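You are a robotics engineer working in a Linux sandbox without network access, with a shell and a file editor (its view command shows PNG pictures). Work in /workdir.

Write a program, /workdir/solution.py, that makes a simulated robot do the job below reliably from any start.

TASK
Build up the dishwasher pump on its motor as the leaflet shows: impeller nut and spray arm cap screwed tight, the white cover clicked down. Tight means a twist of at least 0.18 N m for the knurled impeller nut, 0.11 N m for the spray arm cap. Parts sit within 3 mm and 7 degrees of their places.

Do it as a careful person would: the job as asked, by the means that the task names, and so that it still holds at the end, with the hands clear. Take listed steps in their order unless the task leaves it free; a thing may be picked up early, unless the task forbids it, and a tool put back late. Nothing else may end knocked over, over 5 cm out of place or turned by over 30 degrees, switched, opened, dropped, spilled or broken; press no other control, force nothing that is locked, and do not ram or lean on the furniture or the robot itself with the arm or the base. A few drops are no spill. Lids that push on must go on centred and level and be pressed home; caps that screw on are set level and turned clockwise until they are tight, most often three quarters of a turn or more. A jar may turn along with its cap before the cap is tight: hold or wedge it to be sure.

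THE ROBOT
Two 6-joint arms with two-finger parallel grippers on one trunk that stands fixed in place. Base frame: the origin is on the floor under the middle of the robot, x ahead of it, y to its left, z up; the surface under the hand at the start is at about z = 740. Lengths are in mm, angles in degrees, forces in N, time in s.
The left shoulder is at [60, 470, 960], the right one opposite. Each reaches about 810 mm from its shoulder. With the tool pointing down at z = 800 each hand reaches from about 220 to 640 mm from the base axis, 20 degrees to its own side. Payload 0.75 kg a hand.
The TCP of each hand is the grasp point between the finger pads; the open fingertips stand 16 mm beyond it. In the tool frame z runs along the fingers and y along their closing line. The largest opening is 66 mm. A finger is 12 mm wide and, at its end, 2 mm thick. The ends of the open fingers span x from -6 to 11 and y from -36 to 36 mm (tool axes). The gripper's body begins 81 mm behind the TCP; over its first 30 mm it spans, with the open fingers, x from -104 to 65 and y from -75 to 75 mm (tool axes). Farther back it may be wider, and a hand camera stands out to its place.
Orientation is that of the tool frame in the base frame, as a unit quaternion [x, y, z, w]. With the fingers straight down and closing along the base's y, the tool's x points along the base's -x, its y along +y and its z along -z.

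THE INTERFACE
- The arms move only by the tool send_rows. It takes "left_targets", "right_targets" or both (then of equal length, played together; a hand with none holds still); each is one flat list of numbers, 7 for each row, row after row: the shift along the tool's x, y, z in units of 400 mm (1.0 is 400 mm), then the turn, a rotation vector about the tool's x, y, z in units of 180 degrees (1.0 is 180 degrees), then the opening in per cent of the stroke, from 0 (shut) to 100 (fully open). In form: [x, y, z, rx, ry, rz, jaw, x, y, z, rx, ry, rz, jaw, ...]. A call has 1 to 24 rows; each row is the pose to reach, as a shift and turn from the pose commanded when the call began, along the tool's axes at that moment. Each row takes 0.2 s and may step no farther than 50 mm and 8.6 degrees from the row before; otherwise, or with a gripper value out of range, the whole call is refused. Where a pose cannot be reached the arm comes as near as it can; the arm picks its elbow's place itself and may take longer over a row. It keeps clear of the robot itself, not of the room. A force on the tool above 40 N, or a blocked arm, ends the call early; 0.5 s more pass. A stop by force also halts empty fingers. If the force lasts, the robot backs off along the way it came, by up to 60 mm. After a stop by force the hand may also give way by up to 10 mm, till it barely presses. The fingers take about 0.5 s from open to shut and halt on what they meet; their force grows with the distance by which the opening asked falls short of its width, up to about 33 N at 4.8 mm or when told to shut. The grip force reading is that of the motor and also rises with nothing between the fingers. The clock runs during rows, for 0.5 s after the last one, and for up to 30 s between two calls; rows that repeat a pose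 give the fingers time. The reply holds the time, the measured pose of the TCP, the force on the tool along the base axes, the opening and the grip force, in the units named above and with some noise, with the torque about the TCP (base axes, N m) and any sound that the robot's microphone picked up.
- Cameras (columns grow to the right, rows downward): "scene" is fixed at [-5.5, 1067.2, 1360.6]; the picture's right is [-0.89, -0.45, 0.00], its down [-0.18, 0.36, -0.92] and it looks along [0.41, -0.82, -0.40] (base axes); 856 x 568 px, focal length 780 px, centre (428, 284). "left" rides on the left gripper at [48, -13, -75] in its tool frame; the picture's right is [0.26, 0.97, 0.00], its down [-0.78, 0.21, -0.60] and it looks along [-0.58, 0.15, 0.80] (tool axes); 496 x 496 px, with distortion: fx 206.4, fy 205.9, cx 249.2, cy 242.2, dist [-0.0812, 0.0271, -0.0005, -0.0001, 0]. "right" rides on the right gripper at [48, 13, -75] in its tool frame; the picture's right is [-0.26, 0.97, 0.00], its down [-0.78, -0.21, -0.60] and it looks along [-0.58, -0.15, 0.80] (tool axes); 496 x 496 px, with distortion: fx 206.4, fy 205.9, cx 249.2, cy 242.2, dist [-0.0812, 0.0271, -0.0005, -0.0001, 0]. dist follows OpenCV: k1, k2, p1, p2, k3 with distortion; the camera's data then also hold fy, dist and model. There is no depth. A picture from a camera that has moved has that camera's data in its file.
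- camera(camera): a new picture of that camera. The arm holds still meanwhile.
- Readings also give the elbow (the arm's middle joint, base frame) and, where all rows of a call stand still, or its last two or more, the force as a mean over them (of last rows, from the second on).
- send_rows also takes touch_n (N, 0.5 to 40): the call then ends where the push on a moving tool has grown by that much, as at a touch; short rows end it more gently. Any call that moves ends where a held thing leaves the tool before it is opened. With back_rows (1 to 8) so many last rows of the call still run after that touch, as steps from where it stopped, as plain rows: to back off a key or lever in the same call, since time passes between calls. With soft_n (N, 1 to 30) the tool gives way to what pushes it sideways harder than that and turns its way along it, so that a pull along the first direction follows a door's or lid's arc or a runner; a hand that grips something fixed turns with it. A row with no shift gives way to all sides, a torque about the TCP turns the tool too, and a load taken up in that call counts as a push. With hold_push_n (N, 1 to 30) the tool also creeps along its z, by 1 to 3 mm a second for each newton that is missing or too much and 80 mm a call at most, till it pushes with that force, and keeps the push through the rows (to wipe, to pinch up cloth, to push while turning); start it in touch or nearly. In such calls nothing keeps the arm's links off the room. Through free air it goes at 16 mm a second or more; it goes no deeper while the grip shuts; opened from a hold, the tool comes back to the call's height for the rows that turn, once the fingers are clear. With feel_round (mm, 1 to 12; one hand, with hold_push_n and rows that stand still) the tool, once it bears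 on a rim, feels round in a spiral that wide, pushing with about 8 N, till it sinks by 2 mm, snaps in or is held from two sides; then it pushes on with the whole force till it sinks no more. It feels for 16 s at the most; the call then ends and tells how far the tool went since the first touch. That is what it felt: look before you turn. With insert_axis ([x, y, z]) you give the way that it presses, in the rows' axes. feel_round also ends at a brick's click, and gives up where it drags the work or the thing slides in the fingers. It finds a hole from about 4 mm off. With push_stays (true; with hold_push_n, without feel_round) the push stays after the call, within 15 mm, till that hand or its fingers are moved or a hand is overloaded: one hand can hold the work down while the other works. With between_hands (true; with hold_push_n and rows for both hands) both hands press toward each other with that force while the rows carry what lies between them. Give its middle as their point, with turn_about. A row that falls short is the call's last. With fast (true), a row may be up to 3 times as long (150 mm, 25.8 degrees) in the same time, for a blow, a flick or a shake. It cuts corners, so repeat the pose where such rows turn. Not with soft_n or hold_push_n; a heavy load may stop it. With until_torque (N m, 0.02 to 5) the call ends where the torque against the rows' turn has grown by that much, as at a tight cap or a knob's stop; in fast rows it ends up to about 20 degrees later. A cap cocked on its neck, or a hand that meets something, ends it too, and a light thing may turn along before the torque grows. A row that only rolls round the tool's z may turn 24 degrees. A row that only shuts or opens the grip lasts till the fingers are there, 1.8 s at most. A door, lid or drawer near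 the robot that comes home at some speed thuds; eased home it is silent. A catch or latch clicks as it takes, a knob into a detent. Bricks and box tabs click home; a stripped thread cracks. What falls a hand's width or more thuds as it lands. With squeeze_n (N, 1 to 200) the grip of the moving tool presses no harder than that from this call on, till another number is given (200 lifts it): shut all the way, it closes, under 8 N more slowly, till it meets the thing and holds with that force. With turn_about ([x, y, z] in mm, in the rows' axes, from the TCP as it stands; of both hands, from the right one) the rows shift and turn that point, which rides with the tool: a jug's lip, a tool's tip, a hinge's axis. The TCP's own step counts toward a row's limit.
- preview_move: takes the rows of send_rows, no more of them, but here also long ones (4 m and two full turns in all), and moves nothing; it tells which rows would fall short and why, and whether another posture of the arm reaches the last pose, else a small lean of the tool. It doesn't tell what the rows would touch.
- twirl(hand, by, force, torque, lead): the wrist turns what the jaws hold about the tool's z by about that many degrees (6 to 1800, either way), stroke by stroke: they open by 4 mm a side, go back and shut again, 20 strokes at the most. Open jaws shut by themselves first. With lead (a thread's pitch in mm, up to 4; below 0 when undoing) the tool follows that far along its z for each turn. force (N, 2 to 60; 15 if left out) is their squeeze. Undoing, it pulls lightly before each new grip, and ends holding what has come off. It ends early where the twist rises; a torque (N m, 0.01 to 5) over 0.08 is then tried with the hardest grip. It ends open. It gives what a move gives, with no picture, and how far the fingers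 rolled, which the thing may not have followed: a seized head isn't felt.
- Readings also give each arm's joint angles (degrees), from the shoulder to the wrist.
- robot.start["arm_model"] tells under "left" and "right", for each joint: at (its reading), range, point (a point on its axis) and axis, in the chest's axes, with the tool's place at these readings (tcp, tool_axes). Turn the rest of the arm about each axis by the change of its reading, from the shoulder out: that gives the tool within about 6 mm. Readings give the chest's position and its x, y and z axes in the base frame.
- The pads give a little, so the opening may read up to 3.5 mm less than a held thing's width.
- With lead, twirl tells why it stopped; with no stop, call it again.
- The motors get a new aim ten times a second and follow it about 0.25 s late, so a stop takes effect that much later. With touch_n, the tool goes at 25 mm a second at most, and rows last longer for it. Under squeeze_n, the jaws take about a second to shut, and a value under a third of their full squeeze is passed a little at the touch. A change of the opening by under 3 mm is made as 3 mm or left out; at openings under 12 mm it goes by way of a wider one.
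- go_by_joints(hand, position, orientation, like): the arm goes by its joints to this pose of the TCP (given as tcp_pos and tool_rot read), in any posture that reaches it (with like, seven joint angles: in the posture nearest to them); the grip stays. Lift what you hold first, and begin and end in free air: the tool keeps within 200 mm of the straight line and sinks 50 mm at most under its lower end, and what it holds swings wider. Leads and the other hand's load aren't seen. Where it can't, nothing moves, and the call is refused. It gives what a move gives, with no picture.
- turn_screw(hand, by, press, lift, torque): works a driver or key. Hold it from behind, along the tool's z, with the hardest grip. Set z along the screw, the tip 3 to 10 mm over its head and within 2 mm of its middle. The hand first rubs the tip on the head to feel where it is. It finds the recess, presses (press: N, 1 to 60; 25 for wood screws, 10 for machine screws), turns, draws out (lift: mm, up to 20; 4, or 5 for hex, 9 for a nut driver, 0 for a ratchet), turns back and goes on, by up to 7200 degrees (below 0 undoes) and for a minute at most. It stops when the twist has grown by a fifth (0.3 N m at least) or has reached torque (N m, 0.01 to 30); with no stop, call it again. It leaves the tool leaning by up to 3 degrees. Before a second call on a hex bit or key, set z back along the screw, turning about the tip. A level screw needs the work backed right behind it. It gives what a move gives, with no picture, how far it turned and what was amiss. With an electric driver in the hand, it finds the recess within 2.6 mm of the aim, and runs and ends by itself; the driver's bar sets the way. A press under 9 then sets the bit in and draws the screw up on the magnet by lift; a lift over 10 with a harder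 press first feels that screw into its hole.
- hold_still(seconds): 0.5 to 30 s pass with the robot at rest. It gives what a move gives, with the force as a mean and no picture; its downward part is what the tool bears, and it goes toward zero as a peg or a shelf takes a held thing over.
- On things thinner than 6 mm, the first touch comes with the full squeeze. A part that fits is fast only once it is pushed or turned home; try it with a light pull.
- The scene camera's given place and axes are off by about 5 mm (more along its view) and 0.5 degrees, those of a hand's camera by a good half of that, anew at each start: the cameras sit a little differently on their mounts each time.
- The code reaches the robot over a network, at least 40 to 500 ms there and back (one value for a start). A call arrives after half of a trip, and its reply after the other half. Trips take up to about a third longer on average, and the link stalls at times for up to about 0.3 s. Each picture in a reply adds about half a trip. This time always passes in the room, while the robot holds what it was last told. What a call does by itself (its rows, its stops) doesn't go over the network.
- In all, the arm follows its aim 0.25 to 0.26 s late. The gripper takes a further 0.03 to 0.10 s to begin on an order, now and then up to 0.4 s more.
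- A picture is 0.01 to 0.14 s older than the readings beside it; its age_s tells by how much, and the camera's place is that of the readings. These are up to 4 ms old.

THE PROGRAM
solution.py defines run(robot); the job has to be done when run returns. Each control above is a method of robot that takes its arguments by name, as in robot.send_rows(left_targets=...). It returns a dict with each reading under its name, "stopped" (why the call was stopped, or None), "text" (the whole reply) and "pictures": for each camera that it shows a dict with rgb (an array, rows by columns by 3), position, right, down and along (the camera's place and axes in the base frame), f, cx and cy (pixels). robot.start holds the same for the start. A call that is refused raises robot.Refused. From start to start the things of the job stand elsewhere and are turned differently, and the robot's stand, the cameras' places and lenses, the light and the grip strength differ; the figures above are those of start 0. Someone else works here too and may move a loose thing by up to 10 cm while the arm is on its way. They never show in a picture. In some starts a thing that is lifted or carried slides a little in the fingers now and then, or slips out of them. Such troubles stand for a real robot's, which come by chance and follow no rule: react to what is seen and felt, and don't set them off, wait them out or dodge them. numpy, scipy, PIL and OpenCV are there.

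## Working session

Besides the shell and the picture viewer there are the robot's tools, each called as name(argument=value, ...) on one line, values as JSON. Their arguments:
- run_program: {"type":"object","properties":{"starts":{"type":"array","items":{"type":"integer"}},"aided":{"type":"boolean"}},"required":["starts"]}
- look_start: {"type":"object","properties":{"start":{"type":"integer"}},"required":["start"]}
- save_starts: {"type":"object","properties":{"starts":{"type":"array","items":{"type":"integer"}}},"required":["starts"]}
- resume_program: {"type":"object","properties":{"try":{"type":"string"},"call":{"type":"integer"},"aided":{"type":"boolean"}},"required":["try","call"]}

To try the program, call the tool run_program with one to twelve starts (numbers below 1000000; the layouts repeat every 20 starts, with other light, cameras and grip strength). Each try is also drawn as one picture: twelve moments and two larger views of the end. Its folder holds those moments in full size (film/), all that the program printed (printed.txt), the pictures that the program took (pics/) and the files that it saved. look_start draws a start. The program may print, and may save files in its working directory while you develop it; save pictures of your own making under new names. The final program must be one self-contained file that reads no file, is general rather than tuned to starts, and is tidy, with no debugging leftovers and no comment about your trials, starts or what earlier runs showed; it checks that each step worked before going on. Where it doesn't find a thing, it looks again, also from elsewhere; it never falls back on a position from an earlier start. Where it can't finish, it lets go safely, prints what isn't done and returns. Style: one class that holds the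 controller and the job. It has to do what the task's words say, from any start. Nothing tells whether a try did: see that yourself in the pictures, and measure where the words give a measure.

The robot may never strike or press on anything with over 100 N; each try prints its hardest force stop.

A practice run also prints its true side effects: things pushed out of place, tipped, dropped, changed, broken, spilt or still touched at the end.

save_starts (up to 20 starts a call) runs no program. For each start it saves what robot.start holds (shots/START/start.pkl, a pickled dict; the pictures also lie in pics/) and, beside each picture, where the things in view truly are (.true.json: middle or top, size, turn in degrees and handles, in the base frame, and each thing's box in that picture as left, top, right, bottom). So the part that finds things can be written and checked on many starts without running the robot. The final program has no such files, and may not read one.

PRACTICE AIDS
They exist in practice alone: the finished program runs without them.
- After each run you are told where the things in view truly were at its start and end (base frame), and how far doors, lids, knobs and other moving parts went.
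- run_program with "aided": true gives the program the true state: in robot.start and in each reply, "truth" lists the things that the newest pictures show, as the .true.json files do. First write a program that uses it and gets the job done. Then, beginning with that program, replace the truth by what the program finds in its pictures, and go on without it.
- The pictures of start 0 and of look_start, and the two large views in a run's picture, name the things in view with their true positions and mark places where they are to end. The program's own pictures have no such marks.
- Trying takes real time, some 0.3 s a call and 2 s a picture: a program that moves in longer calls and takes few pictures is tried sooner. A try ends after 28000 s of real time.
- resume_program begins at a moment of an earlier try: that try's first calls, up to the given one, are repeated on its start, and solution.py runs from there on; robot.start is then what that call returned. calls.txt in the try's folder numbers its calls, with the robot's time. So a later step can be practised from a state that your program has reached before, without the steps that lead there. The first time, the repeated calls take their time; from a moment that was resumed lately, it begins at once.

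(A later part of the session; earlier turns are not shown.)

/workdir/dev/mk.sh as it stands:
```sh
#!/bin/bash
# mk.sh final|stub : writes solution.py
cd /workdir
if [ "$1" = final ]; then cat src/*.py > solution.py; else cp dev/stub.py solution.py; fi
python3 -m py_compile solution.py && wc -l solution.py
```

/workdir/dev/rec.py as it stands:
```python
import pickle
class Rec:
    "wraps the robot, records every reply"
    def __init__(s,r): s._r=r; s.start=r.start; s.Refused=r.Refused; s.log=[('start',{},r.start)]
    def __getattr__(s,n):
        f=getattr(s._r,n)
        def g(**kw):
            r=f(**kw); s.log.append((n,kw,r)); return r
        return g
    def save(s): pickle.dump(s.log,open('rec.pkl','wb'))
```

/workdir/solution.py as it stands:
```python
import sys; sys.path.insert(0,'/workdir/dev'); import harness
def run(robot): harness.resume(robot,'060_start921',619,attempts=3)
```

```bash
cd /workdir && cat src/d_motion.py
```

```text
    # ------------------------------------------------------------------ moving

    def call(self, control, **arguments):
        """Runs one control of the robot and takes in its readings.  Gives the reason for a stop."""
        try:
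            self.reply = getattr(self.robot, control)(**arguments)
        except self.robot.Refused as refusal:
            raise Trouble(f'a move was refused: {refusal}') from refusal
        self.listen(self.reply)
        for hand, arm in self.arms.items():
            arm.joints = self.joints(hand, *self.reading(hand))
        return self.reply['stopped']

    def listen(self, reply):
        """The cover snaps as it goes home, and pops as it comes off."""
        for sound in re.findall(r'snap|pop', reply['text'].partition('heard')[2]):
            self.clicked = sound == 'snap'

    def drive(self, hand, joints, touching=False):
        """Takes an arm to these angles, leading each joint by its friction.

        What the joints miss by in free air corrects the leads.
        """
        arm, sign = self.arms[hand], -SIDE[hand]
        place, axes, _ = self.chain(hand, joints)
        reach = np.hypot(*(place - axes @ LINKS[4] - SHOULDER[hand])[:2])
        backward, forward = LEAD + LEAD_PER_MM * reach + arm.trim
        way = np.clip((joints - arm.joints) / LEAST_STEP, -1, 1)
        aim = joints + (forward + backward) / 2 + way * (forward - backward) / 2
        place, axes, _ = self.chain(hand, aim)
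        stopped = self.call('go_by_joints', hand=hand, position=place.tolist(),
                            orientation=Rotation.from_matrix(axes).as_quat().tolist(),
                            like=np.insert(aim * [sign, 1, 1, sign, 1, sign], 2, 0).tolist())
        if stopped:
            raise Trouble(stopped)
        if not touching:
            miss = np.clip(joints - arm.joints, -.5, .5) * [way == -1, way == 1]
            arm.trim = np.clip(arm.trim + LEARNING * miss, -.8, .8)

    def relax(self, hand):
        """Lets an arm rest where it has got to, pressing on nothing."""
        self.drive(hand, self.arms[hand].joints)

    def move(self, hand, place, axes, step=120, touching=False):
        """Takes the tool along a straight line to a pose, drawn in wherever that is out of reach."""
        start, frame = self.tool(hand)
        swing = turn_of(frame.T @ axes)
        count = int(max(np.linalg.norm(place - start) / step, np.linalg.norm(swing) / 30)) + 1
        for share in np.arange(1, count + 1) / count:
            goal = start + share * (place - start), frame @ turn(share * swing)
            while stretch(hand, *goal) > REACH + 9:
                goal[0][:2] += unit(SHOULDER[hand][:2] - goal[0][:2]) / 2
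            self.drive(hand, self.solve(self.tool, hand, *goal, self.arms[hand].joints, calm=.06), touching)

    def settle(self, hand, place, axes):
        """Moves to a pose close by, several times if friction keeps the tool from getting there."""
        for _ in range(5):
            self.move(hand, place, axes, touching=True)
            if (np.abs(self.tool(hand)[0] - place) < (.7, .7, 1.5)).all():
                break

    def send(self, hand, rolls, **options):
        """Sends rows that only roll the tool and work its jaws.  Gives the reason for a stop."""
        rows = [float(x) for roll in rolls for x in (0, 0, 0, 0, 0, roll / 180, self.arms[hand].jaw)]
        return self.call('send_rows', **{hand + '_targets': rows}, **options)

    def set_jaws(self, hand, gap, **options):
        jaw = float(np.clip(100 * gap / STROKE, 0, 100))
        if jaw != self.arms[hand].jaw or options:
            self.relax(hand)
            self.arms[hand].jaw = jaw
            self.send(hand, [0, 0], **options)

    def gap(self, hand):
        return self.reply[hand + '_finger_gap']

    @staticmethod
    def nearest_hand(place):
        return min(HANDS, key=lambda hand: np.linalg.norm(place - SHOULDER[hand]))

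    def held(self, hand):
        return next((name for name, support in self.support.items() if support == hand), None)

    def safe_height(self, hand):
        """Height at which the tool, with what it holds, passes over everything."""
        held = self.held(hand)
        hang = max(18, self.tool(hand)[0][2] - self.foot(held)[2] if held else 0)
        tops = [self.foot(name)[2] + top_of(name) for name in self.support if name != held]
        return max(tops + [TABLE + top_of('motor')] + [TABLE + PARTS[n].seat + top_of(n) for n in self.done]) + hang + 24

    def above(self, hand, place, axes):
        """A pose raised to a safe height."""
        return np.r_[place[:2], max(place[2], self.safe_height(hand))], axes

    def rise(self, hand):
        if self.tool(hand)[0][2] < self.safe_height(hand) - 5:
            self.move(hand, *self.above(hand, *self.tool(hand)), step=50)

    def travel(self, hand, place, axes, step=120):
        """Goes up, across and down to a pose; an empty hand opens wide on the way."""
        self.rise(hand)
        if not self.held(hand):
            self.set_jaws(hand, STROKE)
        if place[2] < self.safe_height(hand) - 5:
            self.move(hand, *self.above(hand, place, axes))
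        self.move(hand, place, axes, step=step)

    def station(self, hand, x, y, z, lean):
        place = np.array([x, y * SIDE[hand], z], float)
        self.travel(hand, place, pointing(bearing(hand, place), lean))

    def take_turn(self, hand):
        """Parks the other hand, if it is not parked yet."""
        other = HANDS[hand == 'left']
        if np.linalg.norm(self.tool(other)[0] - np.multiply(PARK[:3], [1, SIDE[other], 1])) > 60:
            self.station(other, *PARK)

    # ------------------------------------------------------------------ looking

    def picture(self, hand):
        reply = self.robot.camera(camera=hand)
        self.listen(reply)
        return self.view_of(hand, reply['pictures'][hand])

    def doubt(self, name, slack):
        """Allows that a thing has shifted by about so many mm, in the ways that it can."""
        ways = {'table': (1, 1, 0, 0, 0), 'motor': (.15, .15, 1, .7, .7)}.get(self.support[name], (.8, .3, 1, .5, 2))
        self.loosen(name, slack * np.array(ways))

    def check(self, view, name, slack):
        """Makes sure that a picture shows a thing within about so many mm of its believed place."""
        self.doubt(name, slack)
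        if self.measure(view).get(self.landmark(name), 0) < SEEN:
            raise Trouble(f'the {name} is not where it was', name)

    def survey(self):
        """Looks over the table with both hands and finds the motor and the parts."""
        for hand in reversed(HANDS):
            views = []
            self.take_turn(hand)
            for station in SURVEY:
                self.station(hand, *station)
                views.append(self.picture(hand))
            self.station(hand, *PARK)
            self.calibrate_mount(views)
            names = [name for name in SHAPES if name not in self.support and (name == 'motor' or PARTS[name].hand == hand)]
            for name in sorted(names, key=lambda n: (SHAPES[n].colour in ('pale', 'black'), -radius_of(n))):
                self.find(name, views)
            for view in views:
                self.measure(view)
            self.trays[hand] = self.find_tray(views)
            for name in names:
                if name in PARTS and name in self.support and self.beyond_rim(self.foot(name)) > 0:
                    self.find(name, views)      # once more, at the height of the table
        self.spots.update({name: self.foot(name) for name in PARTS if self.support.get(name) == 'table'})

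    def search_table(self, name, near):
        """Looks for a thing on the table from more and more places.  Gives whether it is found."""
        hand = self.nearest_hand(near) if name == 'motor' else PARTS[name].hand
        x, y = near[0], near[1] * SIDE[hand]
        lean = least_lean(hand, np.r_[near[:2], 980])
        stations = sorted(SURVEY + SEARCH, key=lambda station: np.hypot(station[0] - x, station[1] - y))
        self.take_turn(hand)
        views = []
        for station in [(x, y, 980, lean)] * (lean < 35) + stations:
            self.station(hand, *station)
            views.append(self.picture(hand))
            self.measure(views[-1])
            if self.find(name, views[-3:]):
                return True
        return False

    def search_stack(self, name):
        """Looks for a part at any height on the shaft or tower.  Gives whether it is found."""
        part, hand = PARTS[name], PARTS[name].hand
        place = np.r_[self.foot('motor')[:2], max(TABLE + part.mouth + top_of(name) + 35, self.safe_height(hand))]
        self.take_turn(hand)
        self.travel(hand, place, pointing(bearing(hand, place), least_lean(hand, place)))
        view = self.picture(hand)
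        self.check(view, 'motor', 4)

        def fit(height):
            self.set_on_motor(name, height)
            return self.fit_of(view, name)

        seated = fit(part.seat)
        self.set_on_motor(name, max(np.arange(part.seat, part.mouth + 6), key=fit))
        best = self.follow(view, name)
        if best < CLEARLY_SEEN or not self.colour_fits(view, name):
            del self.support[name]
        elif seated > .6 * best:
            self.set_on_motor(name, part.seat)
        return name in self.support

    def search(self, name):
        """Finds a thing whose place is in doubt."""
        near = self.foot(name) if name in self.support else self.spots.get(name, np.array([450, 0, TABLE]))
        if name == 'motor':
            found = self.search_table(name, near)
        else:
            self.support.pop(name, None)
            at_motor = np.hypot(*(near - self.foot('motor'))[:2]) < 100
            found = at_motor and self.search_stack(name) or self.search_table(name, near) or self.search_stack(name)
        if not found:
            raise Trouble(f'the {name} is nowhere to be seen', name)
```

```bash
cd /workdir && cat src/e_job.py
```

```text
    # ------------------------------------------------------------------ gripping

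    @staticmethod
    def grip_pose(foot, tip_height, heading, lean, aside=0):
        """Tool pose with an upright thing between the pads, and the fingertips this high over its foot."""
        axes = pointing(heading, lean)
        rise = tip_height + 3.8 * np.cos(np.radians(lean)) + 5 * np.sin(np.radians(lean))
        return foot + rise * UP - axes @ [3, aside, 13], axes

    def close_on(self, hand, name, tip_height, width, heading, lean, squeeze, aside=0):
        """Comes down over a thing, keeping an eye on it, and shuts the fingers."""
        def pose(above):
            return self.grip_pose(self.foot(name), tip_height + above, heading, lean, aside)

        clear = top_of(name) - tip_height
        self.travel(hand, *pose(clear + 45))
        self.check(self.picture(hand), name, 4)
        self.set_jaws(hand, width + 20)
        self.move(hand, *pose(clear + 8), step=25)
        self.check(self.picture(hand), name, 1)
        self.move(hand, *pose(5), step=12)
        self.settle(hand, *pose(0))
        self.set_jaws(hand, 0, squeeze_n=squeeze)
        if not max(width - 5, 1.2) < self.gap(hand) < width + 1.5:
            raise Trouble(f'the fingers did not close on the {name}', name)

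    def clearance(self, name, place, axes, gap):
        """Least distance from the hand at this pose to anything but the thing named.

        It is below zero where a finger is across a tray's rim from the thing.
        """
        finger = np.vstack([np.linspace(FINGER_HULLS[0][:4], FINGER_HULLS[0][4:], 6).reshape(-1, 3), FINGER_HULLS[1]])
        finger = finger + [0, gap / 2, 0]
        points = place + np.vstack([finger, finger * [1, -1, 1], BODY]) @ axes.T
        posts = [(self.foot(other), outer, top) for other in self.support if other != name
                 for _, outer, _, top in SHAPES[other].tubes]
        if 'spray arm' in self.support and name != 'spray arm':
            along = turn([0, 0, self.blade])[:, 0]
            posts += [(self.foot('spray arm') + out * along, 17, 16) for out in range(-140, 141, 14)]
        room = min(np.hypot(np.maximum(np.hypot(*(points - foot)[:, :2].T) - radius, 0),
                            np.maximum(points[:, 2] - foot[2] - top, 0)).min() for foot, radius, top in posts)
        short_of_rim = self.beyond_rim(points[points[:, 2] < RIM]) * np.sign(self.beyond_rim(self.foot(name)))
        return min([room, *(short_of_rim - 4)])

    def plan_grip(self, name, aside, attempt):
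        """Heading and lean for taking a part: clear of the others, and within reach at the motor too."""
        part, hand, foot = PARTS[name], PARTS[name].hand, self.foot(name)
        over_motor = np.r_[self.foot('motor')[:2], self.stack_top() + part.grip + 28]
        lean_there = max(8, least_lean(hand, over_motor, self.working_heading(name)))

        def lean(heading):
            return max(lean_there, least_lean(hand, foot + (part.grip + 50) * UP, heading))

        def merit(heading):
            room = min(self.clearance(name, *self.grip_pose(foot, part.grip + above, heading, lean(heading), aside),
                                      part.width + 20) for above in (0, 30, 60))
            return min(room, 10) - abs(heading - wished) / 30 - (lean(heading) - lean_there) / 5

        wished = bearing(hand, foot) + (0, 0, 45, -45, 90, -90)[attempt % 6]
        heading = self.blade if name == 'spray arm' else max(bearing(hand, foot) + np.arange(-90, 91, 6), key=merit)
        return heading, lean(heading)

    def pick(self, name, attempt):
        part, hand = PARTS[name], PARTS[name].hand
        aside = SHAPES[name].face[0] if name == 'filter' else 0
        if name == 'spray arm':
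            place = self.foot(name) + 150 * UP
            self.travel(hand, place, pointing(self.blade, least_lean(hand, place, self.blade)))
            view = self.picture(hand)
            self.check(view, name, 4)
            self.find_blades([view])
        heading, lean = self.plan_grip(name, aside, attempt)
        self.close_on(hand, name, part.grip, part.width, heading, lean, part.squeeze, aside)
        origin, frame = self.tool(hand)
        level = turn([0, 0, heading])
        offset = (self.foot(name) - origin) @ frame
        offset[1] = aside
        if self.support[name] == 'table':
            self.spots[name] = self.foot(name)
        self.support[name], self.attitude[name] = hand, frame.T @ level
        self.forget(name, [*(frame @ offset @ level), 0, 0], [.8, .6, .8, .5, 1])
        self.move(hand, origin + 35 * UP, frame, step=20, touching=True)
        view = self.picture(hand)
        self.measure(view, [name])
        self.check_hold(view, name)

    def still_held(self, name):
        return self.gap(self.support[name]) > max(PARTS[name].width - 5.5, 1)

    def check_hold(self, view, name):
        """Makes sure that a part is still held; it has to be seen unless the shaft or tower guides it."""
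        if not self.still_held(name):
            raise Trouble(f'the {name} slipped out', name)
        off = self.foot(name) - self.place_for(name, PARTS[name].mouth)
        guided = np.hypot(*off[:2]) < 4 and off[2] < -5
        if self.follow(view, name) < SEEN and not guided:
            raise Trouble(f'the {name} sits askew in the fingers', name)

    def watch(self, name, slack):
        """Measures how a part sits in the fingers, and the motor, which may be so many mm off."""
        view = self.picture(self.support[name])
        self.check_hold(view, name)
        self.check(view, 'motor', slack)

    def working_heading(self, name):
        return BLADE_HEADING if name == 'spray arm' else bearing(PARTS[name].hand, self.foot('motor'))

    def carrying_pose(self, name, foot, axes=None):
        """Tool pose at which a held part has its foot at this place and, given no axes, stands upright."""
        hand = self.support[name]
        (origin, frame), (place, own) = self.tool(hand), self.pose(name)
        offset = (place - origin) @ frame
        if axes is None:
            axis = own[:, 2] @ frame
            ahead = unit(np.cross([0, 1, 0], axis))
            level = turn([0, 0, self.working_heading(name)])
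            for lean in range(7):
                axes = level @ turn([0, -lean, 0]) @ np.array([ahead, np.cross(axis, ahead), axis])
                if stretch(hand, foot - axes @ offset, axes) <= REACH + 8:
                    break
            else:
                raise Trouble(f'the {name} cannot be brought there as it sits in the fingers', name)
        return foot - axes @ offset, axes

    def let_go(self, hand, spread=10):
        """Opens the fingers a little and lifts them clear."""
        self.set_jaws(hand, self.gap(hand) + spread + 3)
        place, axes = self.tool(hand)
        self.move(hand, place + 8 * UP, axes, touching=True)
        self.move(hand, place + 20 * UP, axes)
        self.rise(hand)

    def put_back(self, name):
        """Sets a held part down where it lay."""
        part, hand, spot = PARTS[name], PARTS[name].hand, self.spots[name]
        heading = self.blade if name == 'spray arm' else bearing(hand, spot)
        axes = turn([0, 0, heading]) @ self.attitude[name].T
        self.travel(hand, *self.carrying_pose(name, spot + 30 * UP, axes))
        for height in range(20, -3, -3):
            place, _ = self.carrying_pose(name, spot + height * UP, axes)
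            place[2] = max(place[2], spot[2] + part.grip + 14)
            self.move(hand, place, axes, touching=True)
            if self.tool(hand)[0][2] > place[2] + 4:
                break
        self.lay(name, spot, 5)
        self.let_go(hand)

    # ------------------------------------------------------------------ the motor

    def stack_top(self):
        return max(self.foot(name)[2] + top_of(name) for name in ['motor'] + self.on_motor())

    def best_stand(self):
        """Where between the trays both hands get at the motor best, one of them upright."""
        here = self.foot('motor')
        left, right = ([spot[1] for name, spot in self.spots.items() if PARTS[name].hand == hand] for hand in HANDS)
        if len(left) < 3 or len(right) < 3:
            return here
        front = sorted(spot[0] for spot in self.spots.values())[1] - 25
        lane = np.arange(max(right) + 140, min(left) - 122, 6)

        def cost(place):
            near, far = sorted(stretch(hand, place + 190 * UP, pointing(0, 0)) for hand in HANDS)
            way = np.linalg.norm(place - here)
            return max(near, 560) + max(far, 590) / 3 + (way > 0) * (8 + .05 * way)

        return min([here] + [np.array([x, y, TABLE]) for x in np.arange(front, here[0], 10) for y in lane], key=cost)

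    def drag(self, hand, way):
        """Slides what a hand grips along the table; the soft arm has to be aimed well ahead of it."""
        aim, axes = self.tool(hand)
        end, ahead = aim + way, unit(way)
        for _ in range(60):
            place = self.tool(hand)[0]
            rest = (end - place) * [1, 1, 0]
            if rest @ ahead < 3 or np.linalg.norm(aim - place) > 60 or self.gap(hand) < 5:
                break
            aim = aim + np.clip(rest - ahead * max(rest @ ahead - 8, 0), -8, 8)
            self.move(hand, aim, axes, touching=True)

    def bring_motor(self):
        """Slides the motor, held low on its shaft, to where the hands can work on it."""
        height = max([64] + [PARTS[name].seat + top_of(name) + 3 for name in self.on_motor()])
        if height > 100 or np.linalg.norm(self.foot('motor') - self.stand) < 20:
            return
        goal = self.best_stand()
        for _ in range(4):
            here = self.foot('motor')
            if np.linalg.norm(goal - here) < 12:
                self.stand = here
                return
            hand = self.nearest_hand(here)
            self.take_turn(hand)
            self.close_on(hand, 'motor', height, 10, bearing(hand, here), least_lean(hand, here + 135 * UP), 200)
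            here, start = self.foot('motor'), self.tool(hand)[0]
            self.drag(hand, goal - here)
            self.lay('motor', here + self.tool(hand)[0] - start, 3)
            self.let_go(hand, 20)
            self.set_jaws(hand, STROKE)
            self.check(self.picture(hand), 'motor', 3)
        raise Trouble('the motor does not come along', 'motor')

    # ------------------------------------------------------------------ fitting

    def place_for(self, name, height):
        return np.r_[self.foot(PARTS[name].onto)[:2], TABLE + height]

    def lower(self, name, height, axes=None):
        """Moves a held part over its place, with its foot this high.  Gives what it then misses by."""
        self.move(self.support[name], *self.carrying_pose(name, self.place_for(name, height), axes),
                  step=15, touching=axes is not None)
        self.watch(name, .3)
        return self.foot(name) - self.place_for(name, height)

    def sink(self, name, heights, axes):
        """Lowers a held part through these heights till it catches.  Gives how high its foot then is."""
        for height in heights:
            for extra in (0, 2, 4):
                miss = self.lower(name, height - extra, axes)[2] - extra
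                if miss < 2.2 or self.reply[self.support[name] + '_contact_force'][2] > 4:
                    break
            if miss > 2.2:
                break
        return height + miss

    def insert(self, name):
        """Carries the held part to the motor and down over the shaft or tower.

        A part that catches when it is well on slides the rest of the way once it is let go.
        """
        part, hand = PARTS[name], PARTS[name].hand
        top = self.stack_top() - TABLE
        self.travel(hand, *self.carrying_pose(name, self.place_for(name, top + 20)))
        self.watch(name, 4)
        if part.mouth < top - 10:
            self.lower(name, top + 5)
        heights = sorted({max(part.mouth - depth, part.let_go) for depth in (2, 7, 16, 99)}, reverse=True)
        well_on = part.mouth - (.5 if name in THREADS else 6)
        for _ in range(4):
            self.lower(name, part.mouth + 9)
            for _ in range(3):
                if np.hypot(*self.lower(name, part.mouth + 3)[:2]) < 1:
                    break
            axes = self.carrying_pose(name, self.place_for(name, part.mouth))[1]
            if self.sink(name, heights, axes) < well_on:
                return
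        raise Trouble(f'the {name} does not go on', name)

    def check_seat(self, hand, name, height):
        """Makes sure that a part sits this high on the motor."""
        self.set_on_motor(name, height)
        self.set_jaws(hand, STROKE)
        view = self.picture(hand)
        self.check(view, 'motor', 1.5)
        there, best = self.fit_of(view, name), self.follow(view, name)
        miss = np.linalg.norm(self.foot(name) - self.foot('motor') - height * UP)
        if best < SEEN or (miss > 3 and there < .6 * best):
            raise Trouble(f'the {name} is not on its seat', name)
        if miss > 2:
            self.set_on_motor(name, height)

    def unsettle_cover(self, lift):
        """Allows that the loose cover has shifted, with all that is on it."""
        riders = [name for name in self.on_motor() if 'cover' in (name, PARTS[name].onto)]
        for way, spread in enumerate((1.5, 1.5, lift)):
            slots = [self.slot[name][way] for name in riders]
            self.cov[np.ix_(slots, slots)] += spread ** 2

    def centre_cover(self, hand):
        """Shifts the loose cover onto the motor's axis, by its tower or the uppermost part on that."""
        name = self.on_motor()[-1]
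        for other in self.done[list(PARTS).index('filter'):]:
            self.set_on_motor(other, PARTS[other].seat)
        self.loosen('filter', [1, 1, 0, 0, 0])
        self.unsettle_cover(.5)
        for side, slack in ((-60, 4), (60, 1), (0, 0)):
            axes = pointing(bearing(hand, self.foot('motor')) + side, 0)
            self.travel(hand, np.r_[self.foot('motor')[:2], self.safe_height(hand)] + 70 * axes[:, 0], axes)
            self.check(self.picture(hand), 'motor', slack)
        self.close_on(hand, name, PARTS[name].grip, PARTS[name].width, self.blade, 0, 200)
        place, axes = self.tool(hand)
        for _ in range(6):
            self.move(hand, place + 6 * UP, axes, touching=True)
            self.unsettle_cover(2)
            self.check(self.picture(hand), 'motor', 0)
            offset = (self.foot('cover') - self.foot('motor')) * [1, 1, 0]
            if np.linalg.norm(offset) < .7:
                break
            place = place - .8 * offset
        self.move(hand, np.r_[self.tool(hand)[0][:2], place[2] - 1], axes, touching=True)
        self.let_go(hand)

    def press_cover(self, hand):
        """Pushes on the cover with a fingertip on each side of its tower, giving way to side forces."""
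        place, axes = self.grip_pose(self.foot('cover'), 62, self.blade, 0)
        self.travel(hand, place, axes, step=25)
        for _ in range(22):
            force = np.array(self.reply[hand + '_contact_force'])
            if self.clicked or force[2] > 35:
                break
            place = place + np.r_[.15 * force[:2] * (force[2] > 8), -3]
            self.move(hand, place, axes, touching=True)
        self.relax(hand)
        self.rise(hand)

    def click_down(self):
        """Presses the cover till it snaps, which it does only when it is centred."""
        hand = self.nearest_hand(self.foot('motor'))
        self.take_turn(hand)
        self.travel(hand, *self.grip_pose(self.foot('cover'), 135, self.blade, 0))
        view = self.picture(hand)
        self.check(view, 'motor', 4)
        if 'spray arm' in self.done:
            self.find_blades([view])
        for attempt in range(4):
            if attempt:
                self.centre_cover(hand)
            self.press_cover(hand)
            if self.clicked:
                self.unsettle_cover(1)
                return self.set_on_motor('cover', PARTS['cover'].seat)
        raise Trouble('the cover does not click')

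    def grip_on_axis(self, hand, name, place, axes, squeezes):
        """Takes hold of a threaded part, anew if the tool is off its axis and would swing it around."""
        for _ in range(4):
            self.set_jaws(hand, PARTS[name].width + 18)
            self.settle(hand, place, axes)
            self.set_jaws(hand, 0, squeeze_n=squeezes[0])
            if np.hypot(*(self.tool(hand)[0] - place)[:2]) < 1.1:
                break
        for squeeze in squeezes[1:]:
            self.set_jaws(hand, 0, squeeze_n=squeeze)
        if abs(self.gap(hand) - PARTS[name].width + 1) > 4:
            raise Trouble(f'the fingers did not close on the {name}', name)

    def stroke(self, hand, name, firm, pose):
        """Grips a threaded part and turns it.  Gives whether its twist ended the stroke.

        A firm stroke is short and slow, and after its stop it gives the part a few degrees more.
        """
        squeezes, twist = THREADS[name][firm]
        self.grip_on_axis(hand, name, *pose, squeezes)
        place, axes = self.tool(hand)
        self.move(hand, place - 2.5 * UP, axes, touching=True)
        stopped = self.send(hand, np.arange(1, 25) * (2 if firm else 12), until_torque=twist)
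        tight = 'torque grew' in (stopped or '')
        if stopped and not tight and 'left the tool' not in stopped:
            raise Trouble(stopped, name)
        if tight and firm:
            self.relax(hand)
            self.send(hand, np.arange(1, 5) * 1.5, until_torque=1.3 * twist)
        self.set_jaws(hand, PARTS[name].width + 18)
        return tight

    def screw(self, name):
        """Runs a part down its thread, then turns it till two firm strokes in a row end on its twist."""
        part, hand = PARTS[name], self.nearest_hand(self.foot('motor'))
        arm, heading = self.arms[hand], bearing(hand, self.foot('motor'))

        def pose(above, roll):
            return np.r_[self.foot(name)[:2], TABLE + part.seat + part.grip + 19.5 + above], pointing(heading + roll, 0)

        self.take_turn(hand)
        self.travel(hand, *pose(45, 0))
        self.check(self.picture(hand), 'motor', 4)
        self.set_jaws(hand, part.width + 18)
        self.move(hand, *pose(8, 0), step=20)
        firm, stops = False, 0
        for _ in range(20):
            self.drive(hand, np.r_[arm.joints[:5], -140])
            self.doubt(name, 1.5)
            self.check(self.picture(hand), 'motor', 1)
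            stopped = self.stroke(hand, name, firm, pose(0, 140))
            stops = stops + 1 if stopped and firm else 0
            if stops == 2 or part.onto == 'cover' and not self.clicked:
                break
            firm = stopped
        self.rise(hand)
        self.drive(hand, np.r_[arm.joints[:5], 0])
        if part.onto == 'cover' and not self.clicked:
            raise Trouble('the cover came loose')
        if stops < 2:
            raise Trouble(f'the {name} does not get tight', name)
        self.check_seat(hand, name, part.seat)

    def fit(self, name, attempt):
        """Does what is left to do to get a part in place."""
        part, hand = PARTS[name], PARTS[name].hand
        for thing in ('motor', name):
            if thing not in self.support:
                self.search(thing)
        self.bring_motor()
        if self.support[name] != 'motor' or self.foot(name)[2] > TABLE + (part.let_go if name in THREADS else part.seat) + 3:
            self.take_turn(hand)
            self.pick(name, attempt)
            self.insert(name)
            if name == 'spray arm':
                self.blade = BLADE_HEADING
            height = part.let_go if name in THREADS else part.seat
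            self.set_on_motor(name, height)
            self.let_go(hand)
            self.check_seat(hand, name, height)
        if 'cover' in self.on_motor() and not self.clicked:
            self.click_down()
        if name in THREADS:
            self.screw(name)

    # ------------------------------------------------------------------ the job

    def free_hands(self):
        """Puts down what a hand holds, opens the fingers and lifts them clear."""
        for hand in HANDS:
            name = self.held(hand)
            if name:
                self.relax(hand)
                if self.still_held(name):
                    self.put_back(name)
                else:
                    self.lay(name, self.foot(name), 50)
            if self.arms[hand].jaw == 0:
                self.let_go(hand)
            self.rise(hand)

    def recover(self, trouble):
        """Gets back to free hands, with every thing at a known place."""
        held = [self.held(hand) for hand in HANDS]
        self.free_hands()
        for name in ('motor', *PARTS):
            if name in (trouble.lost, *held) or (name == 'motor' and name not in self.support):
                self.search(name)

    def start_afresh(self):
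        """Drops what was measured so far, in case that is what is wrong, and looks over the table again."""
        self.free_hands()
        for hand in HANDS:
            self.forget(hand, self.state[self.slot[hand]], ARM_SPREAD)
        self.support = dict.fromkeys(self.on_motor(), 'motor')
        for name in self.on_motor():
            self.set_on_motor(name, PARTS[name].seat if name in self.done else self.foot(name)[2] - TABLE)
        self.survey()

    def complete(self, name):
        """Fits a part, starting over whenever a step goes wrong."""
        trouble = None
        for attempt in range(ATTEMPTS):
            try:
                if attempt == ATTEMPTS // 2:
                    self.start_afresh()
                if trouble:
                    self.recover(trouble)
                self.fit(name, attempt)
                return self.done.append(name)
            except Trouble as new:
                print(f'{name}: {new}')
                trouble = new
        raise Trouble(f'the {name} could not be fitted')

    def run(self):
        try:
            self.survey()
            for name in PARTS:
                self.complete(name)
        except Trouble as trouble:
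            print(f'Giving up: {trouble}')
        try:
            self.free_hands()
            for hand in HANDS:
                self.station(hand, *PARK)
        except Trouble as trouble:
            print(f'The hands are not parked: {trouble}')
        left = [name for name in PARTS if name not in self.done]
        print('Not done: ' + ', '.join(left) if left else 'The pump is built up.')


def run(robot):
    PumpBuilder(robot).run()
```

```bash
cd /workdir && cat dev/stub.py dev/harness.py dev/sum.sh dev/part.sh dev/ed.py
```

```text
import sys; sys.path.insert(0,'/workdir/dev'); import harness
harness.J.ATTEMPTS=4
from harness import run
"practice harness: logs, compares with the truth where there is one"
import sys, pickle, traceback, time; sys.path[:0]=['/workdir/dev']
import numpy as np, build
from build import TN
from rec import Rec
np.set_printoptions(precision=1,suppress=True,linewidth=200)
J=build.load()
class B(J.PumpBuilder):
    out=None; verbose=False
    def say(s,*a): print(f"[{len(s.robot.log)-1}]",*a,file=s.out,flush=True)
    def truth(s,name):
        T=[t for t in (s.robot.log[-1][2].get('truth') or []) if t['name']==TN[name]]
        if not T: return None
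        return min(T,key=lambda t:np.linalg.norm(np.r_[t['centre'][:2],t['foot_top_z'][0]]-s.foot(name)))
    def show(s,name,hand='left'):
        if name not in s.support: return name+' lost'
        p,R=s.pose(name); m=s.foot('motor') if 'motor' in s.support else np.zeros(3); t=s.truth(name); tm=s.truth('motor') if 'motor' in s.support else None
        if name=='motor': m=np.zeros(3); tm=dict(centre=[0,0])
        o="%.1f %.1f %.1f t%.1f"%(*(p-m)[:2],p[2]-740,np.degrees(np.arccos(R[2,2])))
        if t and tm: o+=f" ({t['centre'][0]-tm['centre'][0]:.0f} {t['centre'][1]-tm['centre'][1]:.0f} {t['foot_top_z'][0]-740:.0f} t{t['tilt']})"
        return o
    def picture(s,hand):
        s.flush(); v=super().picture(hand); v.call=len(s.robot.log)-1; s.pending=v; return v
    def flush(s):
        v=s.pending; s.pending=None
        if v is None or not s.cur or s.cur not in s.support: return
        f=lambda n:('%.2f'%s.fit_of(v,n))[1:] if n in s.support else '-'
        s.say(' ',s.show(s.cur),f(s.cur),'m'+f(s.landmark('motor')),'g%.1f'%s.gap(v.hand),'Fz%.0f'%s.reply[v.hand+'_contact_force'][2],*s.notes); s.notes=[]
        s.snaps[v.call]=(s.state.copy(),dict(s.support),dict(s.attitude),v.hand,v.joints,v.gap,s.cur)
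    def follow(s,view,name):
        p=s.foot(name); f0=s.fit_of(view,name); f=super().follow(view,name)
        if (p!=s.foot(name)).any(): s.notes.append(f'SHIFT{s.foot(name)-p}{f0:.2f}>{f:.2f}')
        return f
    def call(s,control,**k):
        s.flush(); r=super().call(control,**k); h=[l for l in s.reply['text'].splitlines() if 'heard' in l or 'short' in l or 'reach' in l]
        if r or h: s.say('  STOP',(r or '')[:110],h)
        s.states[len(s.robot.log)-1]=s.dump()
        if s.verbose and s.cur:
            hd=k.get('hand') or ('left' if 'left_targets' in k else 'right'); t=s.truth(s.cur); s.say('      ',control[:4],s.reply[hd+'_tcp_pos'],s.reply[hd+'_contact_force'],s.reply[hd+'_wrist_torque'],s.gap(hd),t and (t['centre'],t['foot_top_z'],t['tilt'],t['yaw']))
        return r
    def send(s,hand,rolls,**k):
        q=s.arms[hand].joints[5]; r=super().send(hand,rolls,**k)
        if 'until_torque' in k: s.say('   stroke',round(s.arms[hand].joints[5]-q),'T',s.reply[hand+'_wrist_torque'],'F',s.reply[hand+'_contact_force'],s.tool(hand)[0]-s.foot('motor'),'gap',s.gap(hand),'yaw',(s.truth(s.cur) or {}).get('yaw'))
        elif k: s.say('   shut',s.gap(hand),'tool miss',s.tool(hand)[0]-s.goal,'F',s.reply[hand+'_contact_force'])
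        return r
    def move(s,hand,place,axes,**k):
        s.goal=place; super().move(hand,place,axes,**k); s.misses.append((len(s.robot.log)-1,hand,k,(s.tool(hand)[0]-place)@J.turn([0,0,J.bearing(hand,place)]),s.arms[hand].trim.copy(),J.stretch(hand,place,axes)))
    def dump(s):
        d={k:v for k,v in s.__dict__.items() if k not in('robot','reply','out','snaps','states','last_view','arms','misses','pending','notes')}
        d['arms']={h:{k:(None if k=='last_view' else v) for k,v in vars(a).items()} for h,a in s.arms.items()}
        return pickle.dumps(d)
    def restore(s,run,call):
        d=pickle.loads(pickle.load(open(f'/workdir/runs/{run}/dbg.pkl','rb'))['states'][call]); d['arms']={h:J.Record(**a) for h,a in d['arms'].items()}; s.__dict__.update(d)
def traced(name):
    def f(s,*a,**k):
        s.flush()
        if name=='lower': s.notes.append(f'->{a[1]:.0f}')
        elif name in('bring_motor','best_stand') or name=='click_down' and s.clicked: pass
        elif name=='close_on': s.say(name,a[0],'head %.0f lean %.0f'%(a[4],a[5]))
        elif name not in('cover_offset','let_go','insert','fit','recover'): s.say(name,*[x if not isinstance(x,float) else round(x,1) for x in a if isinstance(x,(str,int,float))])
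        if name in('pick','screw'): s.cur=a[0]
        if name in('centre_cover','click_down'): s.cur='cover'
        if name=='search' or name=='close_on' and s.cur!='cover': s.cur=a[name=='close_on']
        try: r=getattr(J.PumpBuilder,name)(s,*a,**k)
        except J.Trouble as e:
            if not hasattr(e,'said'): e.said=1; s.flush(); s.say('TROUBLE',e); print(len(s.robot.log)-1,end=' ')
            raise
        s.flush()
        if name=='roll': s.say('   q6',s.arms[a[0]].joints[5].round(),s.reply[a[0]+'_wrist_torque'],s.reply[a[0]+'_contact_force'],s.tool(a[0])[0]-s.foot('motor'),s.show(s.cur))
        if name=='best_stand' and np.linalg.norm(r-s.foot('motor'))>8: s.say('drag',s.foot('motor'),'->',r)
        if name in('centre_cover','press_cover'): s.say('   cover',s.show('cover'))
        if name=='search': s.say('found',s.show(a[0]))
        if name=='pick' and a[0]=='spray arm': s.say('blade',s.blade)
        return r
    setattr(B,name,f)
for n in 'survey search close_on pick let_go best_stand bring_motor insert lower check_seat press_cover click_down centre_cover screw roll put_back recover fit'.split():
    if hasattr(J.PumpBuilder,n): traced(n)
def make(robot,call=None):
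    r=Rec(robot)
    if call is None: b=B(r)
    else: r.log=[('-',{},{})]*call+r.log; b=B.__new__(B); b.robot=r; b.reply=r.start
    b.out=open('trace.txt','w'); b.cur=None; b.snaps={}; b.pending=None; b.notes=[]; b.misses=[]; b.states={}; return b
def finish(b):
    b.flush(); b.robot.save(); pickle.dump(dict(snaps=b.snaps,misses=b.misses,states=b.states,mounts={h:a.mount for h,a in b.arms.items()}),open('dbg.pkl','wb')); print('calls',len(b.robot.log),'clock',b.reply['clock'],'cpu',round(time.process_time()))
def run(robot,job=None,call=None):
    b=make(robot,call)
    try: (job or B.run)(b)
    except J.Trouble: pass
    except Exception: print(traceback.format_exc()[-900:])
    finally: finish(b)

def resume(robot,run_,call,prepare=None,attempts=3,done=(),state=None):
    "goes on with the job from the belief that an earlier try had after that call"
    def job(b):
        b.restore(run_,state or call); skip=list(b.done)+list(done); b.done=[]; J.ATTEMPTS=attempts; b.states[call]=b.dump()
        sv=B.survey; B.survey=lambda s:setattr(B,'survey',sv); real=B.complete; B.complete=lambda s,n: s.done.append(n) if n in skip else real(s,n)
        if prepare: prepare(b)
        b.run()
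    run(robot,job,call)
#!/bin/bash
# headline of runs: troubles with context, screw strokes
for d in "$@"; do echo "== $d"; f=/workdir/runs/$d/trace.txt; grep -E 'drag|TROUBLE|found|centre_cover|put_back|pop|SHIFT|thud|crack|search' $f | sed 's/; the commanded pose is now the measured on.\?//' | cut -c1-130; grep stroke $f | sed -E 's/.*stroke (-?[0-9]+) .*yaw (.*)/\1:\2/; s/\.0$//; s/:None//' | tr '\n' ' '; echo; done
#!/bin/bash
awk -F'[][]' -v a=$2 -v b=$3 '$2>=a && $2<=b' /workdir/runs/$1/trace.txt | sed 's/; the commanded pose is now the measured on.\?//' | cut -c1-${4:-125}
def sub(f,*pairs):
    f='/workdir/src/'+f.removesuffix('.py')+'.py' if '/' not in f else f
    s=open(f).read()
    for a,b in zip(pairs[::2],pairs[1::2]):
        assert s.count(a)==1,(f,a,s.count(a)); s=s.replace(a,b)
    open(f,'w').write(s)
def fn(f,name,new):
    "replaces a method"
    import re
    f='/workdir/src/'+f.removesuffix('.py')+'.py'; s=open(f).read(); a=s.index('    def '+name+'('); m=re.search(r'\n\n    (def |@|# ---)|\n\n\ndef |\Z',s[a:]); 
    open(f,'w').write(s[:a]+new.strip('\n')+s[a+m.start():])
```

```bash
cd /workdir && dev/mk.sh stub && cp -r src tmp/src_063
```

```text
3 solution.py
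```

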